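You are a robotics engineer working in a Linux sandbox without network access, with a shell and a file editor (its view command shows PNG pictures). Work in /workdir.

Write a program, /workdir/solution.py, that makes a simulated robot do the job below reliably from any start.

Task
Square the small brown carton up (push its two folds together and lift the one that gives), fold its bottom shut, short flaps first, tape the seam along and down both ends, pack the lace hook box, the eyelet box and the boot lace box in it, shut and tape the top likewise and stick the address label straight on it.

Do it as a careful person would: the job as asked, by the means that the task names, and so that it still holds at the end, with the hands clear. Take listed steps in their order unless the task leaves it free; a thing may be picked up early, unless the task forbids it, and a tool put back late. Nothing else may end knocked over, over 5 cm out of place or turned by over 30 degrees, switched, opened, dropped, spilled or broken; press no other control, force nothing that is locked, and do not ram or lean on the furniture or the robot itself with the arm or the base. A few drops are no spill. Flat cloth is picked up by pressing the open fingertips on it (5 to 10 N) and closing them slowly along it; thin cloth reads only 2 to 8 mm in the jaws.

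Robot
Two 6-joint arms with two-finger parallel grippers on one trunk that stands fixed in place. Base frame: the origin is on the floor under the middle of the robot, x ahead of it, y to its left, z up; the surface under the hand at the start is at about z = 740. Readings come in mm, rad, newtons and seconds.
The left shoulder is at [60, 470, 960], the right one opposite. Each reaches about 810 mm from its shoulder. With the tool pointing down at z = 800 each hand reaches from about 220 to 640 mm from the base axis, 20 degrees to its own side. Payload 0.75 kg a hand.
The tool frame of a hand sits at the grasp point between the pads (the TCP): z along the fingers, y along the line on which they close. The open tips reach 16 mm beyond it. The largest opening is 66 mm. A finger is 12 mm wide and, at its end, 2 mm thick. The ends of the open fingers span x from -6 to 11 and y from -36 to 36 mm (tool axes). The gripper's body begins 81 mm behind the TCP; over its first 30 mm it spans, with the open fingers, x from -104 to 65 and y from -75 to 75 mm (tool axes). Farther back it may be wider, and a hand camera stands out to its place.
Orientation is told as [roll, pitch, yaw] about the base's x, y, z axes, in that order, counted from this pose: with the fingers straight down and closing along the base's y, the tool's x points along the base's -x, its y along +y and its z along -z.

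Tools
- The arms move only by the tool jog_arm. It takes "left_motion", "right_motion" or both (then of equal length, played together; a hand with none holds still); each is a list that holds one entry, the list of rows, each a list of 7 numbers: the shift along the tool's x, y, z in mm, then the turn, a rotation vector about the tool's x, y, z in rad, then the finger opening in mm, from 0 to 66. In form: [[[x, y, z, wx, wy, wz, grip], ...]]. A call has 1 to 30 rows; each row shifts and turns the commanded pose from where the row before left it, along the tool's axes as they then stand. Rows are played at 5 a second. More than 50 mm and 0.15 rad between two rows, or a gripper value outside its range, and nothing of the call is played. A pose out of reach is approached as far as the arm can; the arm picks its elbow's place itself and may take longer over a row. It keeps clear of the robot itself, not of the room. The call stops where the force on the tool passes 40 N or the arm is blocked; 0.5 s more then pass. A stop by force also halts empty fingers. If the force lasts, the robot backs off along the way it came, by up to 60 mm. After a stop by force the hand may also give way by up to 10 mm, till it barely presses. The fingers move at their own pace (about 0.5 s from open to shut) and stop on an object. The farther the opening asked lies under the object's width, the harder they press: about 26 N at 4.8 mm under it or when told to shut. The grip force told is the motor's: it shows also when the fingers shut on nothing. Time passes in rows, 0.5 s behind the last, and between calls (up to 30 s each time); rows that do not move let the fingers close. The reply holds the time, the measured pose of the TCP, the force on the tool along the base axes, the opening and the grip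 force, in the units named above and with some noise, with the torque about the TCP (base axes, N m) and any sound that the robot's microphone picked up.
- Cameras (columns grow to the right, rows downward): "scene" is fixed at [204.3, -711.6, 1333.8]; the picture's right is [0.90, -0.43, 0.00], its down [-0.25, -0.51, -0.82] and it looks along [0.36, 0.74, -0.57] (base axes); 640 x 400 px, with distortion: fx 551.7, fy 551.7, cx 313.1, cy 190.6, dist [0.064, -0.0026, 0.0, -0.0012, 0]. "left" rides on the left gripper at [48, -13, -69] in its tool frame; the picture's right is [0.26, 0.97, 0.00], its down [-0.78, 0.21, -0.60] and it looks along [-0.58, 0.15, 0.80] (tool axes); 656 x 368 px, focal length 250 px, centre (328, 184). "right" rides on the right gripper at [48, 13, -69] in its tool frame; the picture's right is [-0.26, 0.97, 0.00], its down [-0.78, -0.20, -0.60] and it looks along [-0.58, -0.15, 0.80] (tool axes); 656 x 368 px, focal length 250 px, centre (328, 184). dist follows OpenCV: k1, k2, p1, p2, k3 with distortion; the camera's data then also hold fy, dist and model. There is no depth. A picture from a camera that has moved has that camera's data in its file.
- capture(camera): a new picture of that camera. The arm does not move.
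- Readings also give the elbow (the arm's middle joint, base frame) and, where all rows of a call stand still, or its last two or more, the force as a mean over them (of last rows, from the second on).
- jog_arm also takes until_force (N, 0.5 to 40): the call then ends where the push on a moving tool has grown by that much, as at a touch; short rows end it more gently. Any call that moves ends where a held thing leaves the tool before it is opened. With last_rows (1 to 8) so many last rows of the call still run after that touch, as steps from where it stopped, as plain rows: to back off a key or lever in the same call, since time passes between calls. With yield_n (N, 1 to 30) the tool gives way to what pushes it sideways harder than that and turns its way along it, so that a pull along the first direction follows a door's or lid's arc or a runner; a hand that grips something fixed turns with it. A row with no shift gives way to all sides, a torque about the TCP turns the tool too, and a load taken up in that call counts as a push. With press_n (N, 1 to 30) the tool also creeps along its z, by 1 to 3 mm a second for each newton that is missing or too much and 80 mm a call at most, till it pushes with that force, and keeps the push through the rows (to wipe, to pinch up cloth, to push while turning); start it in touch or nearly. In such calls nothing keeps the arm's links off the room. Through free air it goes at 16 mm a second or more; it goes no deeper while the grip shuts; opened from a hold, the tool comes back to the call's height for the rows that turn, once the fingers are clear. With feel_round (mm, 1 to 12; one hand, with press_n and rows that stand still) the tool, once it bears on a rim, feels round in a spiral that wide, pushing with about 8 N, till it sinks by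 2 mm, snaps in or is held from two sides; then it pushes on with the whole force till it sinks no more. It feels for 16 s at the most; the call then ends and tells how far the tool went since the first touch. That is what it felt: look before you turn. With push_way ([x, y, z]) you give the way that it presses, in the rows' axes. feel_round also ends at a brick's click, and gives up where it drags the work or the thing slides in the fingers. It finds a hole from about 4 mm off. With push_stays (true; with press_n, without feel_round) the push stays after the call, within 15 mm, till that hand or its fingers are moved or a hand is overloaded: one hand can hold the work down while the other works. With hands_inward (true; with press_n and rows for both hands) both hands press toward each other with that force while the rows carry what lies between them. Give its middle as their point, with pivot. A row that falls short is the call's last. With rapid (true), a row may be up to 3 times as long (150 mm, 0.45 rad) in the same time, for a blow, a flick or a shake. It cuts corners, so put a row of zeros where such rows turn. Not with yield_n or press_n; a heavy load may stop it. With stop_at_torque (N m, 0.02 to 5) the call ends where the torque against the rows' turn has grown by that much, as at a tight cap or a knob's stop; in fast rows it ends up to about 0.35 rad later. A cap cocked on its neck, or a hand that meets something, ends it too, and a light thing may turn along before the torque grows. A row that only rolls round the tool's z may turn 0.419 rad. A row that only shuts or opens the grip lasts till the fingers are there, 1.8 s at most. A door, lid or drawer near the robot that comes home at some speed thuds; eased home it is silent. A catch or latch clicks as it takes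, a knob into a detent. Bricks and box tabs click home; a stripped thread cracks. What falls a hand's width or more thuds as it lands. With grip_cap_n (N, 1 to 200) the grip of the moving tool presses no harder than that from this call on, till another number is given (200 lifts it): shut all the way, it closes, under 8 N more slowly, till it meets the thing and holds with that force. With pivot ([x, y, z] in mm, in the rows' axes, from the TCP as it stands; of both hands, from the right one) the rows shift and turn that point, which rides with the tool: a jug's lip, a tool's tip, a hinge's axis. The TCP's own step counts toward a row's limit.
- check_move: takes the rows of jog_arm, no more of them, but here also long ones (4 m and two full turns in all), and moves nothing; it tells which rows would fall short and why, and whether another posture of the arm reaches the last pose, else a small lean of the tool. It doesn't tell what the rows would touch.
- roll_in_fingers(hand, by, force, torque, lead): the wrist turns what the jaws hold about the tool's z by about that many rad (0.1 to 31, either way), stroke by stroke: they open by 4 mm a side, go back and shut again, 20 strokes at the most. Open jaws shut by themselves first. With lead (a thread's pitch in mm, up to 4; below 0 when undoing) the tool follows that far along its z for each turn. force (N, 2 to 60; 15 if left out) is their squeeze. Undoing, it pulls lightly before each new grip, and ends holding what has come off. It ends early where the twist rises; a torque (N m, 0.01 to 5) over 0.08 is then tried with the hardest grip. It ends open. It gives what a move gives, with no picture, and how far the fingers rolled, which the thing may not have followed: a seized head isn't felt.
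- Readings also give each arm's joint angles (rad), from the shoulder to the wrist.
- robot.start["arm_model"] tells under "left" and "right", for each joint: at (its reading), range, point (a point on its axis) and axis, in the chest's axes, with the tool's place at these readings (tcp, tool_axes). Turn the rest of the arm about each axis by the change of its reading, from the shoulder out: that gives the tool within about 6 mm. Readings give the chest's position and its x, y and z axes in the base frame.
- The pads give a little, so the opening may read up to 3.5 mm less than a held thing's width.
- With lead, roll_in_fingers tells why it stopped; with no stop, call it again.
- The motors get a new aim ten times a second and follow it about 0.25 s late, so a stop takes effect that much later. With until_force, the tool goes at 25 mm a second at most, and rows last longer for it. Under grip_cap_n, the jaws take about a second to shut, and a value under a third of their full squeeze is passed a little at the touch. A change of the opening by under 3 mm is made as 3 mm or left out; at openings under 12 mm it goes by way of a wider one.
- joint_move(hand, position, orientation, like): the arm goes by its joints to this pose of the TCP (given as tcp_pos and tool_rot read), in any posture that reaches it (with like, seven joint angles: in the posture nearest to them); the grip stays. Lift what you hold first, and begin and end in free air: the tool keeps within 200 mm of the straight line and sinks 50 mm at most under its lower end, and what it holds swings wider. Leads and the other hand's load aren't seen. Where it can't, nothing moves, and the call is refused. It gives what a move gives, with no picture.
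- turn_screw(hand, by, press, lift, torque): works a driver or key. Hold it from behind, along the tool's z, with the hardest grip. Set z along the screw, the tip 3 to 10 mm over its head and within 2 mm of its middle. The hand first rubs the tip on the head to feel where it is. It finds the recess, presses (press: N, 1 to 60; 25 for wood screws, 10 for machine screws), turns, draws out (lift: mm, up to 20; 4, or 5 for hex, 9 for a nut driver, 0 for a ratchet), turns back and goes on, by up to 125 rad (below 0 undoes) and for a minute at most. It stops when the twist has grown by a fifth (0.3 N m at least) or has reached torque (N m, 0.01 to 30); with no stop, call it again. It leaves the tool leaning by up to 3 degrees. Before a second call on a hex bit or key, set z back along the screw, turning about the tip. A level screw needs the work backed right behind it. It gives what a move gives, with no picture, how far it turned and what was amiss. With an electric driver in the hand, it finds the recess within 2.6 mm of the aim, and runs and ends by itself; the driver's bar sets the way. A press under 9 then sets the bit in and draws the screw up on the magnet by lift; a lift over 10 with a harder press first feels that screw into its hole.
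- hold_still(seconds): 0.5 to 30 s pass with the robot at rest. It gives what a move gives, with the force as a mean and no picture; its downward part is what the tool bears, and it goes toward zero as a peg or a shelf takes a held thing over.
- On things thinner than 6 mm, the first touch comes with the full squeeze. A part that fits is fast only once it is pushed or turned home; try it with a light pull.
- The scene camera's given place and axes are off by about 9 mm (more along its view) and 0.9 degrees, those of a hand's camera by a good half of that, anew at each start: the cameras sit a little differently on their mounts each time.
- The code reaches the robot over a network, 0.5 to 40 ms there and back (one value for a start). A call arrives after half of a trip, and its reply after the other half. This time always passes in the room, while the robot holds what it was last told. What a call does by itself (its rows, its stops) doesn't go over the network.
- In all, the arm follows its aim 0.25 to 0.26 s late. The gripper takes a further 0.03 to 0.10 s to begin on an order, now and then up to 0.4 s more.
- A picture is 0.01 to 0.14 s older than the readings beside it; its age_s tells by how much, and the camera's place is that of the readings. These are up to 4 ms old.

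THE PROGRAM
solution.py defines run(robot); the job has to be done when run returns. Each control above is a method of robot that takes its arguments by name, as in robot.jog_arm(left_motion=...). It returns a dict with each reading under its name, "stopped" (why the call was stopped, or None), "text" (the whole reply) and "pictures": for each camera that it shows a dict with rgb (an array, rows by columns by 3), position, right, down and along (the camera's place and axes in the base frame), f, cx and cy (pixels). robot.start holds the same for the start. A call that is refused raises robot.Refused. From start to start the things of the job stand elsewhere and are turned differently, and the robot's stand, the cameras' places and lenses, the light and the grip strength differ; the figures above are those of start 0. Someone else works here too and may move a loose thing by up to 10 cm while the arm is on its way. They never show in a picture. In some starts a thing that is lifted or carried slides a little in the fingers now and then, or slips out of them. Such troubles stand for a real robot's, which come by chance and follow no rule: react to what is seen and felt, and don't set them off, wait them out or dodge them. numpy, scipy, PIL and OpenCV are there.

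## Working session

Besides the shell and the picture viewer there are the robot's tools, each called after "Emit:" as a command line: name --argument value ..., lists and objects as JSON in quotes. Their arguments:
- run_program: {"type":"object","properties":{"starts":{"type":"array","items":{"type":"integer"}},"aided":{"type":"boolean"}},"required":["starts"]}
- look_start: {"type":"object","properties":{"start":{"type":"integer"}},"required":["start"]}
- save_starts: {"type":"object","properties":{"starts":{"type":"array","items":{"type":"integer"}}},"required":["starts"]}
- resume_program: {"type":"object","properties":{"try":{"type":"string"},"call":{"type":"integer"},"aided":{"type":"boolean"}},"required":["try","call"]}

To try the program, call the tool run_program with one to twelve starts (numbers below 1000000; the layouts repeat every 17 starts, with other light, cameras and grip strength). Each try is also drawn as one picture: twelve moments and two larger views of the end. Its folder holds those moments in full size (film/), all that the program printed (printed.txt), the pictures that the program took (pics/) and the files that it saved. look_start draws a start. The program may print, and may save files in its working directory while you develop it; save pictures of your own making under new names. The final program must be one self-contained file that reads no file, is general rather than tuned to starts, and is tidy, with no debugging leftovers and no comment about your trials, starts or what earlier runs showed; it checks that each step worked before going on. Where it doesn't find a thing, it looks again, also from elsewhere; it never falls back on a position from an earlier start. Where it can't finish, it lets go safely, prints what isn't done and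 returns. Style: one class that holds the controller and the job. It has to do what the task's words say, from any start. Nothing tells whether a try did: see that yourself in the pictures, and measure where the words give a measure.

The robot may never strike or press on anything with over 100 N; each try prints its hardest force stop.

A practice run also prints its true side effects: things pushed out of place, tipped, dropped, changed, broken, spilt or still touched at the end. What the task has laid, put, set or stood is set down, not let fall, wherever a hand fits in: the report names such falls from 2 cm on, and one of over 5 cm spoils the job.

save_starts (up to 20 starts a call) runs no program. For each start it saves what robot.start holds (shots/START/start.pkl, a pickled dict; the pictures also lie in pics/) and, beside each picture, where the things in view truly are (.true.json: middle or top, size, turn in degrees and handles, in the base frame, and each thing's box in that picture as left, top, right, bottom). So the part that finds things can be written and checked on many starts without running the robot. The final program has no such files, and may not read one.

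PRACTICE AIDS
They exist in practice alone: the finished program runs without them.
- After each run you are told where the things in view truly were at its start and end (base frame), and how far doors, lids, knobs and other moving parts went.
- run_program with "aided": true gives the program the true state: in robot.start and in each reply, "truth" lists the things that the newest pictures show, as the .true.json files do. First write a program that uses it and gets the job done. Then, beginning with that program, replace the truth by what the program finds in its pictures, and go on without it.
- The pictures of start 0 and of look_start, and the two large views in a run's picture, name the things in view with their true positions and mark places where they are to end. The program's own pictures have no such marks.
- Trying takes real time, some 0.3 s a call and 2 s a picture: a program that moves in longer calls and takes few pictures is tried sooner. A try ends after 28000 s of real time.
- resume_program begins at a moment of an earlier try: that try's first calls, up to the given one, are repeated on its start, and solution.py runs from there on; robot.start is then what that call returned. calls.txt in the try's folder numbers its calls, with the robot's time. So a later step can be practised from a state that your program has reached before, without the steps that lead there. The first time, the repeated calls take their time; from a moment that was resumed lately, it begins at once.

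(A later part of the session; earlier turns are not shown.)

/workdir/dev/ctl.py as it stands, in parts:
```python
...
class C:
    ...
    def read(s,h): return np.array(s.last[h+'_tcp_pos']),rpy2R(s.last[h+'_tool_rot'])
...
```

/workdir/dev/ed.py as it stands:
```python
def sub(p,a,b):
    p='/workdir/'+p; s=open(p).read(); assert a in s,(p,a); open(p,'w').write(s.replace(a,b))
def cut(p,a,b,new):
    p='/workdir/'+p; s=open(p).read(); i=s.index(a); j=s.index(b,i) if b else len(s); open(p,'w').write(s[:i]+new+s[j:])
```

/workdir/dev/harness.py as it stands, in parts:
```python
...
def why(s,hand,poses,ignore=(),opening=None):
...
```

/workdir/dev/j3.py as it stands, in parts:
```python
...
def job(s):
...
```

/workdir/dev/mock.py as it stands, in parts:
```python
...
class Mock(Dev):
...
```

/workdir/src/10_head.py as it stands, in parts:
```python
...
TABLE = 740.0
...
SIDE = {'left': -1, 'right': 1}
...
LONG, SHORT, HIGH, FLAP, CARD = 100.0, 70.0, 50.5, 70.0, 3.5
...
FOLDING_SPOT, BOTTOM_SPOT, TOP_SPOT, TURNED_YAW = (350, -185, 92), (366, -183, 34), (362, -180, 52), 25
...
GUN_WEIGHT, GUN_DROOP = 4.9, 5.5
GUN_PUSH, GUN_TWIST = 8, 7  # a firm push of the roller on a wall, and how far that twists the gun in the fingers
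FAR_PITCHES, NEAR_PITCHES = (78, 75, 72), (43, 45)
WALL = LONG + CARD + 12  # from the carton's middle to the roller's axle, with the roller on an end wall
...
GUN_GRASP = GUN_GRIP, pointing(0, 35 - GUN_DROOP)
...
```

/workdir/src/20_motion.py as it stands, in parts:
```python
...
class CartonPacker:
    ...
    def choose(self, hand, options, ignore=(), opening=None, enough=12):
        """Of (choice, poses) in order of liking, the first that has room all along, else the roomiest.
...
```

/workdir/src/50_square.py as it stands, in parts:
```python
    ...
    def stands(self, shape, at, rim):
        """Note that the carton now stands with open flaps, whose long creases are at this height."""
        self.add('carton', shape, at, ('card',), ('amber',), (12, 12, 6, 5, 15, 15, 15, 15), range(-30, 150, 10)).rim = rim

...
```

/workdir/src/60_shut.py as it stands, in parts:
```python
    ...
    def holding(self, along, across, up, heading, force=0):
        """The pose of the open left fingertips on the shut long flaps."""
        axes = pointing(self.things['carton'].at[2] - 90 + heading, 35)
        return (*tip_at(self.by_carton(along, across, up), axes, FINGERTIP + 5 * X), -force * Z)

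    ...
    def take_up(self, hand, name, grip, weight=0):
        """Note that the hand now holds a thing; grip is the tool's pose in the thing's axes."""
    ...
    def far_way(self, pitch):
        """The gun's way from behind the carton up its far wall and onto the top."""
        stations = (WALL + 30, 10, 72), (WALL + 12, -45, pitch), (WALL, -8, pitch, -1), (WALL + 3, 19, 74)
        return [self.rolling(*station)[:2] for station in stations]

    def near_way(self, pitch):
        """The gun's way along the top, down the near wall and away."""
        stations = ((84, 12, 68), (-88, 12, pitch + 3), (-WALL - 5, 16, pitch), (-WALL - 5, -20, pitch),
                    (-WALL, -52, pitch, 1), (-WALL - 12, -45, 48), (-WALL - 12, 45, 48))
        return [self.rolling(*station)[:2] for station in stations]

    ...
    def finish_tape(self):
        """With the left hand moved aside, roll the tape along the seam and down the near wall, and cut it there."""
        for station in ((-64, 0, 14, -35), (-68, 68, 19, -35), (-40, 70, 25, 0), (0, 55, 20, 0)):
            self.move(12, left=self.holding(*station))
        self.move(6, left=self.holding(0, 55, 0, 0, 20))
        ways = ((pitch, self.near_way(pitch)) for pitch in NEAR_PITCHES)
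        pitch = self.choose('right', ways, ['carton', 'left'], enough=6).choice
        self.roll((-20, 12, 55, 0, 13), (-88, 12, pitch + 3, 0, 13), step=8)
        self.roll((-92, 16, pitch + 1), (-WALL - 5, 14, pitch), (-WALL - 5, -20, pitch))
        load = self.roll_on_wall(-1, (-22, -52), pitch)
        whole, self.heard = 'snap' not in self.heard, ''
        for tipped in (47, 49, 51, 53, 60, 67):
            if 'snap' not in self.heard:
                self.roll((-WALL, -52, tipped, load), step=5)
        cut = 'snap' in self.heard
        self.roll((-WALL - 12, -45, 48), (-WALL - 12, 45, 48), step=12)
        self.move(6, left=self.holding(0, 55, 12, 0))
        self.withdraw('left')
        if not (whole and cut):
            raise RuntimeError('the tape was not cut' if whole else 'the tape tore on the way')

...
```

```bash
cd /workdir; cat src/70_pack.py; cat dev/harness.py dev/j3.py dev/b.sh dev/st.sh; cat tmp/stop
```

```text
    # -------------------------------------------------------------------------------------------------- packing

    def grasp_of(self, name, heading, dip, beyond, depth):
        """The tool's pose in a box's own axes, for a grasp across its width and this far beyond its middle."""
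        return level(heading) * beyond + Z * (GOODS[name][1][2] - depth), pointing(heading, dip)

    def picking_way(self, name, *grasp):
        pose = absolute(self.place_of(name), self.grasp_of(name, *grasp))
        return [shifted(pose, 15 * Z - 80 * pose[1][:, 2]), shifted(pose, 25 * Z), pose]

    def pick(self, hand, name, grasps):
        """Lift one of the goods with the best of these grasps."""
        _, over, grasp = self.reach_for(hand, name, partial(self.picking_way, name), grasps, 66)
        self.move(**{hand: over})
        self.settle(hand)
        self.move(8, **{hand: grasp})
        self.settle(hand)
        if not -6 < self.fingers(hand, 0) - GOODS[name][1][1] < 3:
            raise RuntimeError(f'the fingers missed the {name}')
        self.take_up(hand, name, relative(self.place_of(name), grasp))
        self.nudge(hand, 70 * Z, 15)

    def packing_grasps(self, name):
        return [(heading, *STOWAGE[name].grasp, -4) for heading in (0, 180)]

    def within_reach(self, name, enough):
        options = ((None, self.picking_way(name, *grasp)) for grasp in self.packing_grasps(name))
        return self.choose('right', options, (name, *SIDE), 66, enough).room >= enough

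    def passing_place(self, name):
        """A free place on the board or the table that both hands reach, and the left hand's grasps that fit it."""
        grasps = [(heading, dip, 0, 2) for dip in (70, 55) for heading in (0, 180)]
        middle, axes = self.place_of('board')
        spots = [(*(middle + axes[:, 1] * off)[:2], bearing(axes[:, 0]), TABLE + BOARD[2]) for off in (-85, 85)]
        spots += sorted(product(range(260, 560, 20), range(-100, 120, 20), (0, -30, 30, -60, 60), [TABLE]),
                        key=lambda spot: abs(spot[1] + 20) + abs(spot[2]) / 2 + abs(spot[0] - 300) / 8)
        for enough, at in product((18, 8), np.array(spots, float)):
            with self.supposing(name, at):
                below = ['board'] if at[3] > TABLE else []
                if self.leeway(self.things[name].shape(at), name, *below) > enough and self.within_reach(name, enough / 2 + 4):
                    fit = [grasp for grasp in grasps if self.choose(
                        'left', [(None, self.picking_way(name, *grasp))], (name, *SIDE), 66).room > enough / 2]
                    if fit:
                        return at, fit
        raise RuntimeError(f'there is no place to pass the {name} on')

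    def lay_down(self, hand, at):
        """Set the box in the hand down at this place and let go of it."""
        rest = absolute((np.r_[at[:2], at[3]], yawed(at[2])), self.arm[hand].grasp)
        self.prepare(hand, [(None, [shifted(rest, 70 * Z), shifted(rest, 20 * Z)])])
        self.set_down(hand, rest)
        self.put_down(hand).at = at
        self.fingers(hand, 66)
        self.nudge(hand, 90 * Z)

    def pass_on(self, name):
        """With the left hand, put one of the goods down where the right hand can take it."""
        at, grasps = self.passing_place(name)
        self.pick('left', name, grasps)
        self.lay_down('left', at)
        self.park('left')

    def pack(self, name):
        """Set one of the goods in the carton; it leans outward on the way, so that the hand clears the flaps."""
        carton, stow, (_, width, height) = self.things['carton'], STOWAGE[name], GOODS[name][1]
        self.inspect('carton', 'right', dip=65)
        if not self.within_reach(name, 6):
            self.pass_on(name)
        self.pick('right', name, self.packing_grasps(name))
        grasp = self.arm['right'].grasp
        ahead = bearing(grasp[1][:, 2])

        def pose(side, share, z, lean=0):
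            axes = turn(lean * level(carton.at[2] + 90)) @ yawed(carton.at[2] + 90 * side - ahead)
            middle = np.r_[self.by_carton(stow.along * share, stow.across * side * (share + 1) / 2)[:2], z + height / 2]
            return absolute((middle - axes[:, 2] * height / 2, axes), grasp)

        def way(side):
            floor = carton.rim - stow.depth
            return [pose(side, 0.3, carton.rim + FLAP + 25), pose(side, 0.3, carton.rim + 25),
                    pose(side, 1, max(floor + 14, carton.rim - 35), stow.lean), pose(side, 1, floor + 3, stow.lean)]

        over, mouth, inside, rest = way(self.prepare('right', ((side, way(side)) for side in (1, -1)), ['carton', 'table']))
        self.settle('right')
        self.move(15, right=mouth)
        self.move(10, right=inside)
        self.settle('right')
        self.move(5, right=rest)
        thing = self.put_down('right')
        thing.at = np.r_[self.by_carton(stow.along, stow.across)[:2], carton.at[2] + 90, carton.rim - stow.depth]
        self.fingers('right', width + 10)
        for station in (inside, mouth, over):
            self.move(12, right=station)
        if not self.recognise(name, [self.peek('right', self.by_carton(0, 0, -60), carton.at[2], 85, 300)], thing.at):
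            raise RuntimeError(f'the {name} is not in the carton')
        del self.things[name]

    # ------------------------------------------------------------------------------------------------ labelling

    @staticmethod
    def label_grasp(heading, dip, roll):
        """The tool's pose in the label's axes: aslant on the end that overhangs the feeder, jaws above each other."""
        return tip_at(np.array([11 - LABEL[0] / 2, -22 * np.sign(heading), 0]), pointing(heading, dip, roll))

    def label_way(self, *grasp):
        place, pose = self.place_of('label'), self.label_grasp(*grasp)
        back = -40 * level(grasp[0])
        return [absolute(place, shifted(pose, off)) for off in (back + 60 * Z, back, 0, [-15, 0, 15], [-50, 0, 60])]

    def on_top(self, end, pose, along=0, up=0):
        """A pose that is told in the axes of a label in the middle of the carton's top, pointing to this end."""
        axes = yawed(self.things['carton'].at[2] + end)
        return absolute((self.by_carton(0, 0, CARD + up) + axes @ [along, -6, 0], axes), pose)

    def dabbing(self, end, along, across, up, heading, dip):
        return self.on_top(end, tip_at(np.array([along, across, up]), pointing(heading, dip), FINGERTIP + 5 * X))

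    def stick_label(self):
        """Draw the label off its feeder, lay it on the top, and have the other hand press it before letting go."""
        plans = []
        for hand, end in (('left', 180), ('right', 0)):
            for grasp in LABEL_GRASPS:
                laying = [self.on_top(end, self.label_grasp(*grasp), *at) for at in ((16, 110), (0, 9))]
                room = min(self.choose(hand, [(None, self.label_way(*grasp))], ('label', *SIDE), 30).room,
                           self.choose(hand, [(None, laying)], ('carton', *SIDE), 10).room)
                plans.append((min(room, 12), -len(plans), hand, end, grasp))
        _, _, hand, end, grasp = max(plans)
        helper, held = other(hand), self.label_grasp(*grasp)
        _, before, at, loose, clear = self.reach_for(hand, 'label', self.label_way, [grasp], 30)
        self.move(**{hand: before})
        self.settle(hand)
        self.move(8, **{hand: at})
        self.settle(hand)
        self.fingers(hand, 0)
        self.move(5, **{hand: loose})
        self.move(8, **{hand: clear})
        self.nudge(hand, 90 * Z, 15)
        hanging = (dots([brick((-50, -38, -80), (57, 38, 0))]) - held[0]) @ held[1]
        self.arm[hand].spheres = np.c_[hanging, np.full(len(hanging), 3)]
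        self.prepare(hand, [(None, [self.on_top(end, held, 16, 115)])])
        self.arm[hand].spheres = np.zeros((0, 4))
        self.settle(hand)
        for along, up in ((16, 75), (16, 60), (8, 40), (2, 20), (0, 9)):
            self.move(5, **{hand: self.on_top(end, held, along, up)})
        stance = self.face_label(helper, end, [(12, 16)])
        self.dab(helper, end, 12, 16, stance)
        self.fingers(hand, 10)
        self.nudge(hand, -42 * unit(self.aim(hand)[1][:, 2] * [1, 1, 0]), 3)
        self.nudge(helper, 15 * Z, 5)
        for side in SIDE:
            self.withdraw(side)
            self.park(side)
        spots = list(product((20, 0, -20), (-16, 6, 28)))
        stance = self.face_label('right', end, spots)
        for along, across in spots:
            self.move(8, right=self.dabbing(end, along, across, 14, *stance))
            self.dab('right', end, along, across, stance)
        self.nudge('right', 15 * Z, 5)
        self.withdraw('right')
        self.check_label()

    def check_label(self):
        """See that the label lies straight on the carton's top."""
        carton = self.things['carton']
        views = self.inspect('carton', 'right', dip=70, distance=300)
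        middle = self.by_carton(0, 0, CARD)
        if not self.recognise('label', views, (*middle[:2], carton.at[2], middle[2])):
            raise RuntimeError('the label is not on the carton')
        if abs(wrap(self.things['label'].at[2] - carton.at[2], 180)) > 10:
            print('The label sticks askew.')

    def face_label(self, hand, end, spots):
        """Bring the open fingers over the label; gives the heading and dip in which they reach these spots on it."""
        stances = product((end + 90, end + 70) if hand == 'right' else (-90, -110, -125), (60, 50, 40, 35))
        ways = ((stance, [self.dabbing(end, *spots[0], 60, *stance)] + [self.dabbing(end, *at, 0, *stance) for at in spots])
                for stance in stances)
        return self.prepare(hand, ways, ['carton'], 56)

    def dab(self, hand, end, along, across, stance):
        self.move(8, **{hand: self.dabbing(end, along, across, 3, *stance)})
        self.move(4, 3, **{hand: (*self.dabbing(end, along, across, 0, *stance), -14 * Z)})


# ======================================================================== dev harness
import sys, pickle, time, traceback, marshal, types, glob, os, json
np.set_printoptions(precision=1, suppress=True, linewidth=220)
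class Spy:
    def __init__(y, robot, s): y.r = robot; y.s = s
    def __getattr__(y, k): return getattr(y.r, k)
    def capture(y, camera):
        y.got = r = y.r.capture(camera=camera); y.s.n += 1; y.s.take(r); return r
class Dev(CartonPacker):
    def __init__(s, robot):
        s.n = 0; s.T = {}; s.shots = []; s.trace = []; s.out = open('log.txt', 'w', buffering=1); s.t0 = time.time()
        super().__init__(Spy(robot, s)); s.take(robot.start)
    def log(s, *a): print(f"[{s.n} {s.reply['time']:.0f}s]", *a, file=s.out)
    def take(s, r):
        s.fresh = {t['name'].replace('small brown carton ', ''): t for t in r.get('truth', [])}; s.T.update(s.fresh)
    def call(s, control, **k):
        s.n += 1
        r = super().call(control, **k); s.take(r)
        ex = [x for x in r['text'].split('\n') if not x.startswith(('left_', 'right_', 'chest', 'time', 'right joints', 'left joints', 'stops so far', 'Stops so far'))]
        if ex and control != 'capture': s.log('  !!', control, [x[:200] for x in ex], np.array(r['left_force']), np.array(r['right_force']))
        return r
    def snap(s, camera):
        v = super().snap(camera); r = s.reply; v.index = len(s.shots)
        s.shots.append(dict(n=s.n, cam=camera, reply={k: x for k, x in r.items() if k not in ('pictures', 'truth')}, T=dict(s.T), fresh=list(s.fresh),
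            nominal=s.nominal, pic={k: x for k, x in s.robot.got['pictures'][camera].items() if k != 'rgb'}, mount=dict(s.mount), off={h: s.arm[h].offset for h in SIDE},
            things={k: t.at.copy() for k, t in s.things.items()}, stage=getattr(s, 'stage', '')))
        return v
    def name_of(s, thing): return next((k for k, t in s.things.items() if t is thing), str(thing.colours))
    def measure(s, views, thing, guess):
        at, sup = super().measure(views, thing, guess)
        s.log('  measure', s.name_of(thing), [v.index for v in views], 'from', np.array(guess), 'to', at, f'sup {sup:.2f} sh {s.share(views, thing.colours, thing.shape(at)):.2f}', s.true_of(thing)); return at, sup
    def true_of(s, thing):
        k = {'card': 'small brown carton', 'blue': 'lace hook box', 'yellow': 'eyelet box', 'green': 'boot lace box', 'white': 'address label', 'red': 'red tape gun'}[thing.colours[0]]
        if s.name_of(thing) == 'board': k = 'goods board'
        t = s.T.get(k)
        if not t: return ''
        if k == 'small brown carton' and 'left wall' in s.T:
            W = s.T['left wall']['now']; fl = {k.replace(' flap', '').replace(' bottom', 'B').replace(' top', 'T'): round(v['now']) for k, v in s.T.items() if 'flap' in k and abs(v['now']) > 2}
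            c = np.array(t['centre'], float)
            if c[2] > 770:
                sg = 1 if c[2] > 830 else -1; u = level(t['yaw']); v = np.cross(Z, u) * sg; c = c + v * 1.75 + blend(u, v, W) * 70
            return f"TRUE {c} {t['yaw']} tilt {t['tilt']} W {W} {fl}"
        return f"TRUE {t['centre']} {t['yaw']} tilt {t['tilt']}"
    def align(s, views, colours, shape, guess, *a):
        at, sup = super().align(views, colours, shape, guess, *a)
        if len(guess) < 3: s.log('  align', [v.index for v in views], at, f'sup {sup:.2f}', s.T.get('red tape gun', {}).get('centre'))
        return at, sup
    def calibrate(s, views):
        sup = super().calibrate(views); s.log('calibrate', f'{sup:.2f}', s.things['carton'].at, s.true_of(s.things['carton']), {h: np.degrees(a.offset) for h, a in s.arm.items()}, s.mount); return sup
    def choose(s, hand, options, *a, **k):
        t = time.time(); seen = []; b = super().choose(hand, ((seen.append(o) or o) for o in options), *a, **k)
        if sys._getframe(1).f_code.co_name == 'prepare' and b.room < 5: s.log('  WHY', [why(s, hand, p, *a[:2]) for c, p in seen[:8]])
        if sys._getframe(1).f_code.co_name == 'prepare' and (b.room < 5 or getattr(b, 'choice', 0) is not None): s.log('  choose', hand, getattr(b, 'choice', None), f'room {b.room:.0f}', np.degrees(getattr(b, 'start', 0)).round(), f'{time.time() - t:.1f}s')
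        return b
    def follow(s, paths, pushes=None):
        try:
            super().follow(paths, pushes)
            if getattr(s, 'watch', 0) and s.arm['right'].held and s.arm['right'].push.any(): s.snap('scene')
        finally:
            for h in paths:
                a = s.arm[h]; s.trace.append(dict(h=h, n=s.n, who=sys._getframe(1).f_code.co_name, cmd=inverse(h, [a.command], np.sign(a.goal[4]))[0], q=s.read_joints(h), sense=a.sense, push=a.push, held=bool(a.loads), F=s.reply[h + '_force'], adrift=a.adrift, rows=len(paths[h]), last=np.diff(np.array(paths[h])[-3:], axis=0)))
            f = sys._getframe(1)
            while f.f_code.co_name in ('play', 'move', 'nudge', 'follow', 'roll', 'fold_both', 'dab'): f = f.f_back
            if f.f_code.co_name not in ('sweep', 'withdraw'):
                out = ''
                for h in SIDE:
                    a = s.arm[h]
                    if h in paths or a.push.any():
                        p, R = s.pose(h); out += f" {h[0].upper()} tip{(p + R @ a.tip).round(1)} m{s.miss(h)} F{np.array(s.reply[h + '_force']).round()}" + (f" w{s.width(h)} g{s.reply[h + '_grasp_force']}" if abs(s.width(h) - a.grip) > 0.5 else '')
                if s.arm['right'].held and s.arm['right'].held[0] == 'tape gun' and 'red tape gun' in s.fresh and type(s) is Dev and 'carton' in s.things: out += s.roller()
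                c = s.things.get('carton'); tr = s.true_of(c) if c else ''
                s.log(f'   .{f.f_code.co_name}:{f.f_lineno}', out.replace('[ ', '[').replace('  ', ' ').replace('. ', ' ').replace('.]', ']'), tr if tr != getattr(s, 'tr', '') else ''); s.tr = tr
    def wait(s, seconds):
        r = super().wait(seconds)
        if seconds > 1: s.log('   .wait', r['left_width'], r['right_width'], r['right_grasp_force'], s.true_of(s.things['carton']))
        return r
    def roller(s):
        g = s.T['red tape gun']; c = np.array(g['centre'], float); d = np.array(g['handles'][0]) - c; G0 = s.pose('right')[1] @ s.arm['right'].grasp[1].T
        def f(w):
            G = turn(w) @ G0; y = np.radians(g['yaw'])
            return np.r_[(G @ [-93.4, -17.5, 0] - d) / .5, (np.degrees(np.arccos(np.clip(G[2, 2], -1, 1))) - g['tilt']) / .3, (G[1, 0] * np.cos(y) - G[0, 0] * np.sin(y)) / (.005 * np.hypot(G[0, 0], G[1, 0]) + 1e-3)]
        w = least_squares(f, np.zeros(3)).x; G = turn(w) @ G0; t = s.T['small brown carton']; u = level(t['yaw']); v = np.cross(Z, u) * (1 if t['centre'][2] > 830 else -1)
        m = np.array(t['centre'], float) + v * 1.75 + blend(u, v, s.T['left wall']['now']) * 70 + Z * 53.5; far = u * np.sign(u @ level(s.things['carton'].at[2])); B = np.c_[far, np.cross(Z, far), Z]
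        return f" ROLLER{(c + G @ GUN_ROLLER - m) @ B} turned{w @ G0} axle{np.degrees(G[:, 2] @ B)[[0, 2]]}"
    def err(s, h, tag=''):
        s.log('  ', tag, h, 'at', s.pose(h)[0], 'miss', s.miss(h), 'F', np.array(s.reply[h + '_force']), 'w', s.width(h))
    def save(s, name):
        import copy
        d = {k: v for k, v in s.__dict__.items() if k not in ('robot', 'reply', 'trace', 'shots', 'out', 't0', 'res')}
        d['things'] = {k: (t.colours, t.at, {a: b for a, b in vars(t).items() if a not in ('colours', 'at', 'shape', 'bulk')}, pack_fn(t.shape), pack_fn(t.bulk)) for k, t in s.things.items()}
        d['arm'] = {h: Record(**{**vars(a), 'held': a.held and (a.held[0], Record(**{**vars(a.held[1]), 'shape': pack_fn(a.held[1].shape), 'bulk': pack_fn(a.held[1].bulk)}))}) for h, a in s.arm.items()}
        pickle.dump(d, open(name + '.pkl', 'wb')); s.log('SAVED', name, 'call', s.n)
    def load(s, path):
        d = pickle.load(open(path, 'rb')); T = dict(s.T)
        d['things'] = {k: Record(colours=c, at=at, shape=unpack_fn(a), bulk=unpack_fn(b), **rest) for k, (c, at, rest, a, b) in d['things'].items()}
        for a in d['arm'].values():
            if a.held: a.held[1].shape, a.held[1].bulk = unpack_fn(a.held[1].shape), unpack_fn(a.held[1].bulk)
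        s.__dict__.update(d); s.T.update(T)
        for t in [*s.things.values(), *(a.held[1] for a in s.arm.values() if a.held)]: t.least = getattr(t, 'least', -np.inf)
    def dump(s): pickle.dump(s.shots, open('shots.pkl', 'wb')); pickle.dump(s.trace, open('trace.pkl', 'wb'))
def pack_fn(f):
    if f is None: return None
    return f.__closure__[0].cell_contents if f.__closure__ else f.__name__
def unpack_fn(x): return None if x is None else globals()[x] if isinstance(x, str) else resting(x)
def run(robot):
    s = Dev(robot)
    try: job(s)
    except Exception: s.log('EXC', traceback.format_exc()[-1500:]); print('EXC', traceback.format_exc()[-120:])
    finally: s.log('END real', round(time.time() - s.t0)); s.dump()
def why(s,hand,poses,ignore=(),opening=None):
    way=poses[:1]+[p for a,b in zip(poses,poses[1:]) for p in between(a,b)]; ob=s.obstacles(ignore); out=[]
    names=['table','base','mast','leaflet','wall']['table' in ignore:]+[n for n,t in s.things.items() if n not in ignore for _ in (t.bulk or t.shape)(t.at)]
    for bend in (1,-1):
        q=inverse(hand,way,bend)
        if not np.isfinite(q).all(): return 'far@%d/%d'%(np.isnan(q).any(1).argmax(),len(q))
        P,r=s.spheres(hand,q,s.arm[hand].grip if opening is None else opening); T={}
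        for k,n in enumerate(names):
            g=gaps(P[:,2:],[b[k:k+1] for b in ob.boxes])-r[2:]; T[f'{n}#{k}/s{g.min(0).argmin()+2}']=g.min(1)
        for h,(p,pr) in ob.arms.items():
            if h!=hand: T['arm']=(np.linalg.norm(P[:,:,None]-p[:,None],axis=3)-r[:,None]-pr).min((1,2))
        d=np.linalg.norm(P[:,10:,None]-P[:,None,:7],axis=3)-r[10:,None]-r[:7]; T[f'self/s{d.min((0,2)).argmin()+10}']=d.min((1,2))
        m=np.minimum(q-JOINT_LOW,JOINT_HIGH-q); T[f'joint{m.min(0).argmin()}']=300*m.min(1)-8; st=np.linalg.norm(P[:,9]-shoulder(hand),axis=1); T['near']=st-125; T['far']=2*(602-st); T['straight']=200*np.abs(q[:,4])-25
        k=min(T,key=lambda k:T[k].min()); out.append((T[k].min(),f'{k}@{T[k].argmin()}/{len(q)}'))
    return max(out)[1]
STOP = os.environ.get('X', None) or open('/workdir/tmp/stop').read().strip()
NAMES = 'survey square stand short crease1 shift1 tape1 turn shift2 pack0 pack1 pack2 crease2 tape2 label'.split()
def steps(s): return [(n, f) for n, (_, f) in zip(NAMES, s.steps())]
def key(r): return '%.1f_%.0f_%.0f' % (r['time'], r['left_tcp_pos'][0] * 10, r['right_tcp_pos'][1] * 10)
def job(s):
    S = steps(s); names = [n for n, _ in S]; first = 0
    if s.robot.start['time'] > 1:
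        f = min(glob.glob('/workdir/tmp/ck/*.pkl'), key=lambda f: np.abs(np.array(os.path.basename(f).split('_')[:3], float) - np.array(key(s.robot.start).split('_'), float)) @ [1, 1, 1] - os.path.getmtime(f) * 1e-7)
        s.load(f); first = names.index(f[:-4].split('_')[-1]) + 1; s.log('LOADED', f)
    for name, fn in S[first:]:
        def step():
            s.stage = name; s.log('=====', name)
            try: fn()
            except (RuntimeError, s.robot.Refused) as e:
                s.log('TROUBLE', name, e, '@' + '>'.join(f.name for f in traceback.extract_tb(e.__traceback__)[1:6] if f.name not in ('follow', 'play'))); s.dump(); raise
        if not s.attempt(name, step): s.log('GAVE UP', name); break
        s.wait(0.5); s.save('/workdir/tmp/ck/' + key(s.reply) + '_' + name); s.dump()
        if name == STOP: break
#!/bin/bash
# build a dev solution: src + harness + job file
cd /workdir; cat src/[1-8]*.py dev/harness.py "$@" > solution.py; python3 -c "import ast;ast.parse(open('solution.py').read())"
#!/bin/bash
# status of runs: st.sh RUN...
cd /workdir/runs; for r in "$@"; do for d in ${r}_start*; do echo "== $d: $(grep -h SAVED $d/log.txt | sed -E 's/.*_([a-z0-9]+) call ([0-9]+)/\1:\2/' | tr '\n' ' ') $(grep -h 'END' $d/log.txt)"; grep -hE "TROUBLE|GAVE|EXC|stopped|left the|thud|Error" $d/log.txt | sed -E 's/\(the readings are[^)]*\)//; s/; the commanded pose is now the measured one//' | cut -c1-${W:-190} | head -${N:-8}; done; done
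none
```

```bash
cd /workdir; cat dev/mall.sh; cat dev/t6.py | head -60; nproc; free -g
```

```text
#!/bin/bash
cd /workdir; (python3 dev/t6.py 0 2 4 6 8 10 12 14 16 > tmp/m1.txt &  python3 dev/t6.py 1 3 5 7 9 11 13 15 > tmp/m2.txt; wait); cat tmp/m1.txt tmp/m2.txt | sort -n | cut -c1-${W:-330}
exec(open('/workdir/dev/mock.py').read())
for i in map(int,sys.argv[1:]) if sys.argv[1:] else range(17):
    s=Mock(i); t=time.time(); c=s.things['carton']; a0=c.at.copy()
    try:
        s.square_up(); s.rooms.append(f'drag{(c.at-a0)[:2].round()}')
        s.stand_up(); s.start_short_flaps(); s.crease_short_flaps(); s.shift_carton(BOTTOM_SPOT); s.rooms.append(f"B{(s.things['carton'].at[:2]-BOTTOM_SPOT[:2]).round()}"); s.shut_and_tape(); s.turn_over(); s.shift_carton(TOP_SPOT)
        for n in GOODS: s.pack(n)
        s.shut_and_tape(); s.stick_label(); r='ok'
    except Exception as e:
        r=str(e)+' @'+'>'.join(f.name for f in traceback.extract_tb(e.__traceback__)[1:4]) if isinstance(e,RuntimeError) else traceback.format_exc()[-700:]
    print(i,r,*s.rooms,f"{s.reply['time']:.0f}s cpu{time.time()-t:.0f}",flush=True)
2
               total        used        free      shared  buff/cache   available
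Mem:               3           0           3           0           0           3
Swap:              0           0           0
```

```bash
cd /workdir
python3 - <<'E'
exec(open('/workdir/dev/ed.py').read())
sub('src/10_head.py',"(78, 75, 72), (43, 45)","(78, 75, 72), (38, 40, 42)")
sub('src/60_shut.py',"for tipped in (47, 49, 51, 53, 60, 67):","for tipped in (50, 58, 66):")
E
cat dev/mock.py; time dev/mall.sh
```

```text
# kinematic stand-in for the robot: follows rows exactly, pictures are not real
import pickle,sys,os,numpy as np,glob
os.makedirs('/workdir/tmp/mock',exist_ok=True); os.chdir('/workdir/tmp/mock')
src=''.join(open(f).read() for f in sorted(glob.glob('/workdir/src/[1-8]*.py'))+['/workdir/dev/harness.py']); open('/workdir/tmp/src.py','w').write(src)
exec(compile(src,'/workdir/tmp/src.py','exec'),globals())
sys.path.insert(0,'/workdir/dev'); from lay import L
GUN={0:(494,-461,18),1:(461,-486,11),2:(503,-582,-22),3:(447,-604,14),4:(402,-541,23),5:(472,-548,-10),6:(474,-525,-26),7:(470,-480,0),8:(476,-513,5),9:(497,-546,-19),10:(470,-530,0),11:(470,-500,0),12:(498,-529,0),13:(453,-481,3),14:(441,-512,3),15:(470,-547,-18),16:(452,-581,-11)}
FEED={5:(486,167,-101),7:(540,200,-90),16:(540,200,-90)}
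class Robot:
    class Refused(Exception): pass
    def __init__(r,i): r.start=pickle.load(open(f'/workdir/shots/{i}/start.pkl','rb')); r.t=0
class Mock(Dev):
    def __init__(s,i):
        super().__init__(Robot(i)); T=L[i]; s.out=open(f'log{i}.txt','w',buffering=1); s.nominal['scene']=(s.robot.start['pictures']['scene']['position'],None); s.rooms=[]
        c=T['small brown carton']; s.add('carton',lying_carton,(*c['centre'][:2],c['yaw'],2),('card',))
        for n,(col,size) in GOODS.items(): s.add(n,resting([block(size)]),(*T[n]['centre'][:2],wrap(T[n]['yaw']+90,180),749),(col,))
        b=T['goods board']['centre'][:2] if 'goods board' in T else T['eyelet box']['centre'][:2]
        s.add('board',resting([block(BOARD)]),(*b,s.things['eyelet box'].at[2],TABLE),('card',))
        f=(*T['label feeder']['centre'][:2],T['label feeder']['yaw']) if 'label feeder' in T else FEED[i]; y=f[2]+90
        s.add('label',resting([block(LABEL)]),(*(np.r_[f[:2],0]-25*level(y))[:2],y,815),('white',),bulk=resting([block(LABEL), block(FEEDER, 25) - Z * FEEDER[2]]))
        s.add('tape gun',resting(GUN_BODY[:2]),(*GUN[i],769),('red',),bulk=resting(GUN_BODY))
        for h in SIDE: s.park(h)
    def call(s,control,**k):
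        s.n+=1; r=dict(s.reply); r['time']+=0.5+0.2*max([len(v[0]) for a,v in k.items() if a.endswith('motion')]+[0])+k.get('seconds',0)
        for h,a in s.arm.items():
            p,R=forward(h,a.goal); r[h+'_tcp_pos']=p; r[h+'_tool_rot']=Rotation.from_matrix(R@DOWN).as_euler('xyz'); r[h+'_joint angles']=np.insert(a.goal,2,0); r[h+'_width']=a.grip
        s.heard+='rip'+' snap'*any('tipped' in f.f_locals for f,_ in traceback.walk_stack(sys._getframe())); r['right_grasp_force']=5; s.reply=r; return r
    def snap(s,c): return None
    def measure(s,views,thing,guess): return np.array(guess,float),1
    def align(s,v,c,sh,guess,*a): return np.array(guess,float),1
    def share(s,*a): return 1
    def taped(s): return True
    def fingers(s,h,o):
        super().fingers(h,o); f=sys._getframe(1)
        return o or {'carry_by_flap':3,'fetch_gun':21,'pick':GOODS.get(f.f_locals.get('name'),(0,(0,0)))[1][1]}.get(f.f_code.co_name,0)
    def prepare(s,hand,options,ignore=(),opening=None,enough=12):
        f=sys._getframe(1); f=f.f_back if f.f_code.co_name=='reach_for' else f
        seen=[]; b=s.choose(hand,((seen.append(o) or o) for o in options),ignore,opening,enough)
        if b.room<6: s.rooms.append(f"{f.f_code.co_name}:{hand[0]}{b.room:.0f}({why(s,hand,next((p for c,p in seen if c is getattr(b,'choice',0)),seen[0][1]),ignore,opening)})")
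        if b.room==-np.inf: raise RuntimeError('unreachable '+f.f_code.co_name+hand)
        s.travel(hand,b.start,opening); return b.choice
    def play(s,**poses):
        try: super().play(**poses)
        except RuntimeError:
            for h,w in poses.items():
                P=inverse(h,w,np.sign(s.arm[h].goal[4])); s.log(h,np.degrees(s.arm[h].goal),'\n',np.degrees(P).round()[::max(1,len(P)//6)],np.degrees(P[-1]),w[-1][0],np.linalg.norm(w[-1][0]-200*w[-1][1][:,2]-shoulder(h)))
            raise
0 ok drag[-45. -27.] B[-15.  30.] 944s cpu11
1 ok drag[-12.   3.] B[ 0. 15.] 935s cpu8
2 ok drag[ -7. -18.] B[0. 0.] 932s cpu15
3 ok drag[-25.  37.] B[0. 0.] 992s cpu9
4 there is no free place for the carton @shift_carton>free_spot drag[-11.   1.] 325s cpu5
5 ok drag[-0. -1.] B[ 15. -15.] 881s cpu11
6 ok drag[-6. 27.] B[0. 0.] 947s cpu8
7 ok drag[-10. -30.] B[ 0. 15.] 989s cpu9
8 ok drag[ 0. -1.] B[0. 0.] 973s cpu10
9 ok drag[-18.  20.] B[0. 0.] 987s cpu12
10 ok drag[ 20. -17.] B[ 15. -15.] 915s cpu10
11 ok drag[ 0. -1.] B[0. 0.] 966s cpu10
12 ok drag[-38. -11.] B[0. 0.] 949s cpu9
13 ok drag[-10. -33.] B[ 0. 15.] 931s cpu9
14 ok drag[-0. -1.] B[-30.  30.] 928s cpu9
15 ok drag[-52.  53.] B[0. 0.] 998s cpu10
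16 there is no free place for the carton @shift_carton>free_spot drag[-67.   6.] 297s cpu6
real	1m22.777s
user	2m38.423s
sys	0m1.324s
```

```bash
cd /workdir; cat > dev/t12.py <<'E'
exec(open('/workdir/dev/mock.py').read())
s=Mock(5); 
for n in list(s.things):
    if n not in ('carton','tape gun'): del s.things[n]
s.take_up('right','tape gun',GUN_GRASP,GUN_WEIGHT)
for nm,shape,rim,spot in (('bottom',upturned_carton,TABLE+FLAP+2*HIGH,BOTTOM_SPOT),('top',upright_carton,TABLE+CARD+2*HIGH-1,TOP_SPOT)):
  for yaw in (spot[2]-8,spot[2],spot[2]+8):
    print(nm,'yaw',yaw,' cols dx -15 0 15 30 45; far72/near38/near40/near42/left')
    for dy in (-30,-15,0,15,30):
        row=[]
        for dx in (-15,0,15,30,45):
            s.stands(shape,np.r_[spot[0]+dx,spot[1]+dy,yaw,90,90,90,90,90],rim)
            f=lambda h,w,o: max(-99,s.choose(h,[(None,w)],('carton',*SIDE),o,99).room)
            row.append('/'.join('%3.0f'%v for v in [f('right',s.far_way(72),22)]+[f('right',s.near_way(p),22) for p in (38,40,42)]+[f('left',[s.holding(-58,-2,0,-35)[:2],s.holding(0,55,0,0)[:2]],50)]))
        print(' dy%4d'%dy,' | '.join(row))
    s.stands(shape,np.r_[spot[0],spot[1],yaw,90,90,90,90,90],rim); print('   why',why(s,'right',s.near_way(38),('carton',*SIDE),22),why(s,'right',s.far_way(72),('carton',*SIDE),22))
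E
python3 dev/t12.py
```

```text
bottom yaw 26  cols dx -15 0 15 30 45; far72/near38/near40/near42/left
 dy -30  71/-99/-99/-99/-99 |  56/-99/-99/-99/-99 |  41/-99/-99/ 16/-99 |  26/  5/ 13/ 22/-99 |  11/ 12/ 20/ 29/-99
 dy -15  71/-99/-99/-99/ 14 |  56/-99/-99/ 14/  2 |  41/-99/ 20/ 28/-99 |  26/ 17/ 24/ 32/-99 |   5/ 23/ 30/ 39/-99
 dy   0  71/-99/-99/-99/  7 |  56/-99/-99/ 37/  9 |  37/  7/ 32/ 40/ 12 |  16/ 26/ 36/ 44/ -1 |  -6/ 27/ 39/ 50/-99
 dy  15  67/-99/-99/-99/ -0 |  46/-99/-99/ 41/  2 |  25/ 10/ 39/ 50/  5 |   4/ 28/ 40/ 51/ 10 | -99/ 30/ 42/ 54/  8
 dy  30  54/-99/-99/-99/ -7 |  34/-99/-99/ 29/ -5 |  13/ -4/ 43/ 54/ -1 | -99/ 33/ 44/ 55/  4 | -99/ 34/ 46/ 57/  9
   why joint5@17/25 leaflet#3/s97@0/8
bottom yaw 34  cols dx -15 0 15 30 45; far72/near38/near40/near42/left
 dy -30  71/-99/-99/-99/ -2 |  60/-99/-10/ -0/-99 |  39/-11/ -1/  8/-99 |  17/ -0/  9/ 18/-99 |  -5/ 12/ 20/ 29/-99
 dy -15  70/-99/-99/  1/ 25 |  49/-12/ -3/  7/ 12 |  28/ -4/  5/ 14/ -1 |   6/  6/ 15/ 24/-99 | -99/ 17/ 25/ 34/-99
 dy   0  58/-99/-12/ 10/ 18 |  37/ -3/  6/ 15/ 19 |  16/  5/ 13/ 22/ 21 |  -6/ 13/ 22/ 31/ 10 | -99/ 24/ 32/ 41/ -5
 dy  15  45/-99/ 12/ 20/ 10 |  24/  8/ 17/ 25/ 12 |   4/ 15/ 23/ 32/ 13 | -99/ 23/ 31/ 40/ 15 | -99/ 32/ 41/ 49/ 18
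 dy  30  31/ 17/ 24/ 32/  4 |  11/ 20/ 28/ 36/  5 | -99/ 26/ 34/ 42/  5 | -99/ 32/ 41/ 50/  8 | -99/ 37/ 49/ 58/ 11
   why self/s20@17/25 far@0/8
bottom yaw 42  cols dx -15 0 15 30 45; far72/near38/near40/near42/left
 dy -30  63/-99/ -3/  5/ -1 |  42/  0/  8/ 16/-99 |  20/ 13/ 20/ 28/-99 |  -2/ 26/ 33/ 40/-99 | -99/ 40/ 46/ 54/-99
 dy -15  51/-12/ -3/  6/ 27 |  30/ -0/  8/ 17/ 15 |   8/ 12/ 20/ 29/  2 | -99/ 26/ 33/ 41/-99 | -99/ 39/ 46/ 54/-99
 dy   0  38/ -9/ -0/  9/ 30 |  17/  2/ 11/ 20/ 32 |  -4/ 14/ 23/ 31/ 29 | -99/ 27/ 35/ 43/ 15 | -99/ 41/ 48/ 56/  1
 dy  15  24/ -4/  5/ 15/ 21 |   4/  7/ 16/ 25/ 23 | -99/ 19/ 27/ 36/ 26 | -99/ 31/ 39/ 47/ 27 | -99/ 44/ 52/ 60/ 27
 dy  30  10/  4/ 13/ 22/ 13 | -99/ 14/ 22/ 31/ 15 | -99/ 25/ 33/ 42/ 18 | -99/ 36/ 45/ 53/ 19 | -99/ 49/ 57/ 65/ 21
   why self/s20@17/25 far@0/8
top yaw 44  cols dx -15 0 15 30 45; far72/near38/near40/near42/left
 dy -30  44/-31/-21/-17/ 15 |  44/-21/-11/ -2/ -0 |  44/ -9/  0/ 10/-99 |  37/  3/ 13/ 22/-99 |  22/ 17/ 26/ 35/-99
 dy -15  44/-27/-22/-17/ 15 |  44/-14/ -8/ -2/ 16 |  44/ -3/  7/ 13/ 18 |  37/  9/ 18/ 27/  3 |  22/ 21/ 30/ 40/-99
 dy   0  44/-26/-20/-14/  5 |  44/-11/ -6/  0/  6 |  44/  4/  9/ 15/  7 |  37/ 16/ 23/ 29/ 10 |  20/ 28/ 37/ 42/ 13
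 dy  15  44/-21/-15/ -8/ -5 |  44/ -7/ -1/  5/ -2 |  44/  4/ 13/ 19/ -2 |  29/ 15/ 24/ 33/ -0 |   6/ 26/ 35/ 42/  3
 dy  30  44/-20/-10/  0/-13 |  44/-11/ -1/  9/ -9 |  37/ -1/  9/ 19/-10 |  15/ 10/ 20/ 30/ -9 |  -8/ 22/ 31/ 41/ -6
   why self/s20@16/25 table#0/s142@3/8
top yaw 52  cols dx -15 0 15 30 45; far72/near38/near40/near42/left
 dy -30  44/ -7/ -0/  8/  5 |  44/  6/ 13/ 21/-99 |  44/ 20/ 27/ 34/-99 |  34/ 35/ 41/ 42/-99 |  20/ 42/ 42/ 42/-99
 dy -15  44/ -8/  0/  9/ 34 |  44/  6/ 13/ 22/ 26 |  44/ 20/ 27/ 35/ 13 |  34/ 34/ 41/ 42/ -4 |  15/ 42/ 42/ 42/-99
 dy   0  44/ -6/  3/ 13/ 21 |  44/  7/ 16/ 25/ 24 |  44/ 21/ 29/ 38/ 25 |  24/ 35/ 42/ 42/ 27 |   2/ 42/ 42/ 42/ 16
 dy  15  44/ -1/  9/ 18/ 10 |  44/ 12/ 21/ 30/ 13 |  32/ 25/ 33/ 42/ 15 |  10/ 39/ 42/ 42/ 16 | -99/ 42/ 42/ 42/ 19
 dy  30  44/  7/ 16/ 24/ -0 |  38/ 18/ 27/ 37/  2 |  17/ 31/ 39/ 42/  6 |  -5/ 42/ 42/ 42/  6 | -99/ 42/ 42/ 42/  8
   why self/s26@17/25 table#0/s142@3/8
top yaw 60  cols dx -15 0 15 30 45; far72/near38/near40/near42/left
 dy -30  44/ 37/ 40/ 42/-99 |  44/ 42/ 42/ 42/-99 |  44/ 42/ 42/ 42/-99 |  35/ 42/ 42/ 42/-99 |  14/ 42/ 42/ 42/-99
 dy -15  44/ 32/ 37/ 42/ 23 |  44/ 42/ 42/ 42/ 11 |  44/ 42/ 42/ 42/ -4 |  23/ 42/ 42/ 42/-99 |   0/ 42/ 42/ 42/-99
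 dy   0  44/ 30/ 35/ 42/ 29 |  44/ 42/ 42/ 42/ 40 |  30/ 42/ 42/ 42/ 30 |   8/ 42/ 42/ 42/ 18 | -99/ 42/ 42/ 42/  3
 dy  15  44/ 29/ 36/ 42/ 27 |  37/ 42/ 42/ 42/ 31 |  15/ 42/ 42/ 42/ 33 |  -7/ 42/ 42/ 42/ 35 | -99/ 42/ 42/ 42/ 34
 dy  30  41/ 31/ 38/ 42/ 16 |  21/ 42/ 42/ 42/ 18 |  -1/ 42/ 42/ 42/ 22 | -99/ 42/ 42/ 42/ 24 | -99/ 42/ 42/ 42/ 26
   why table#0/s142@20/25 table#0/s142@3/8
```

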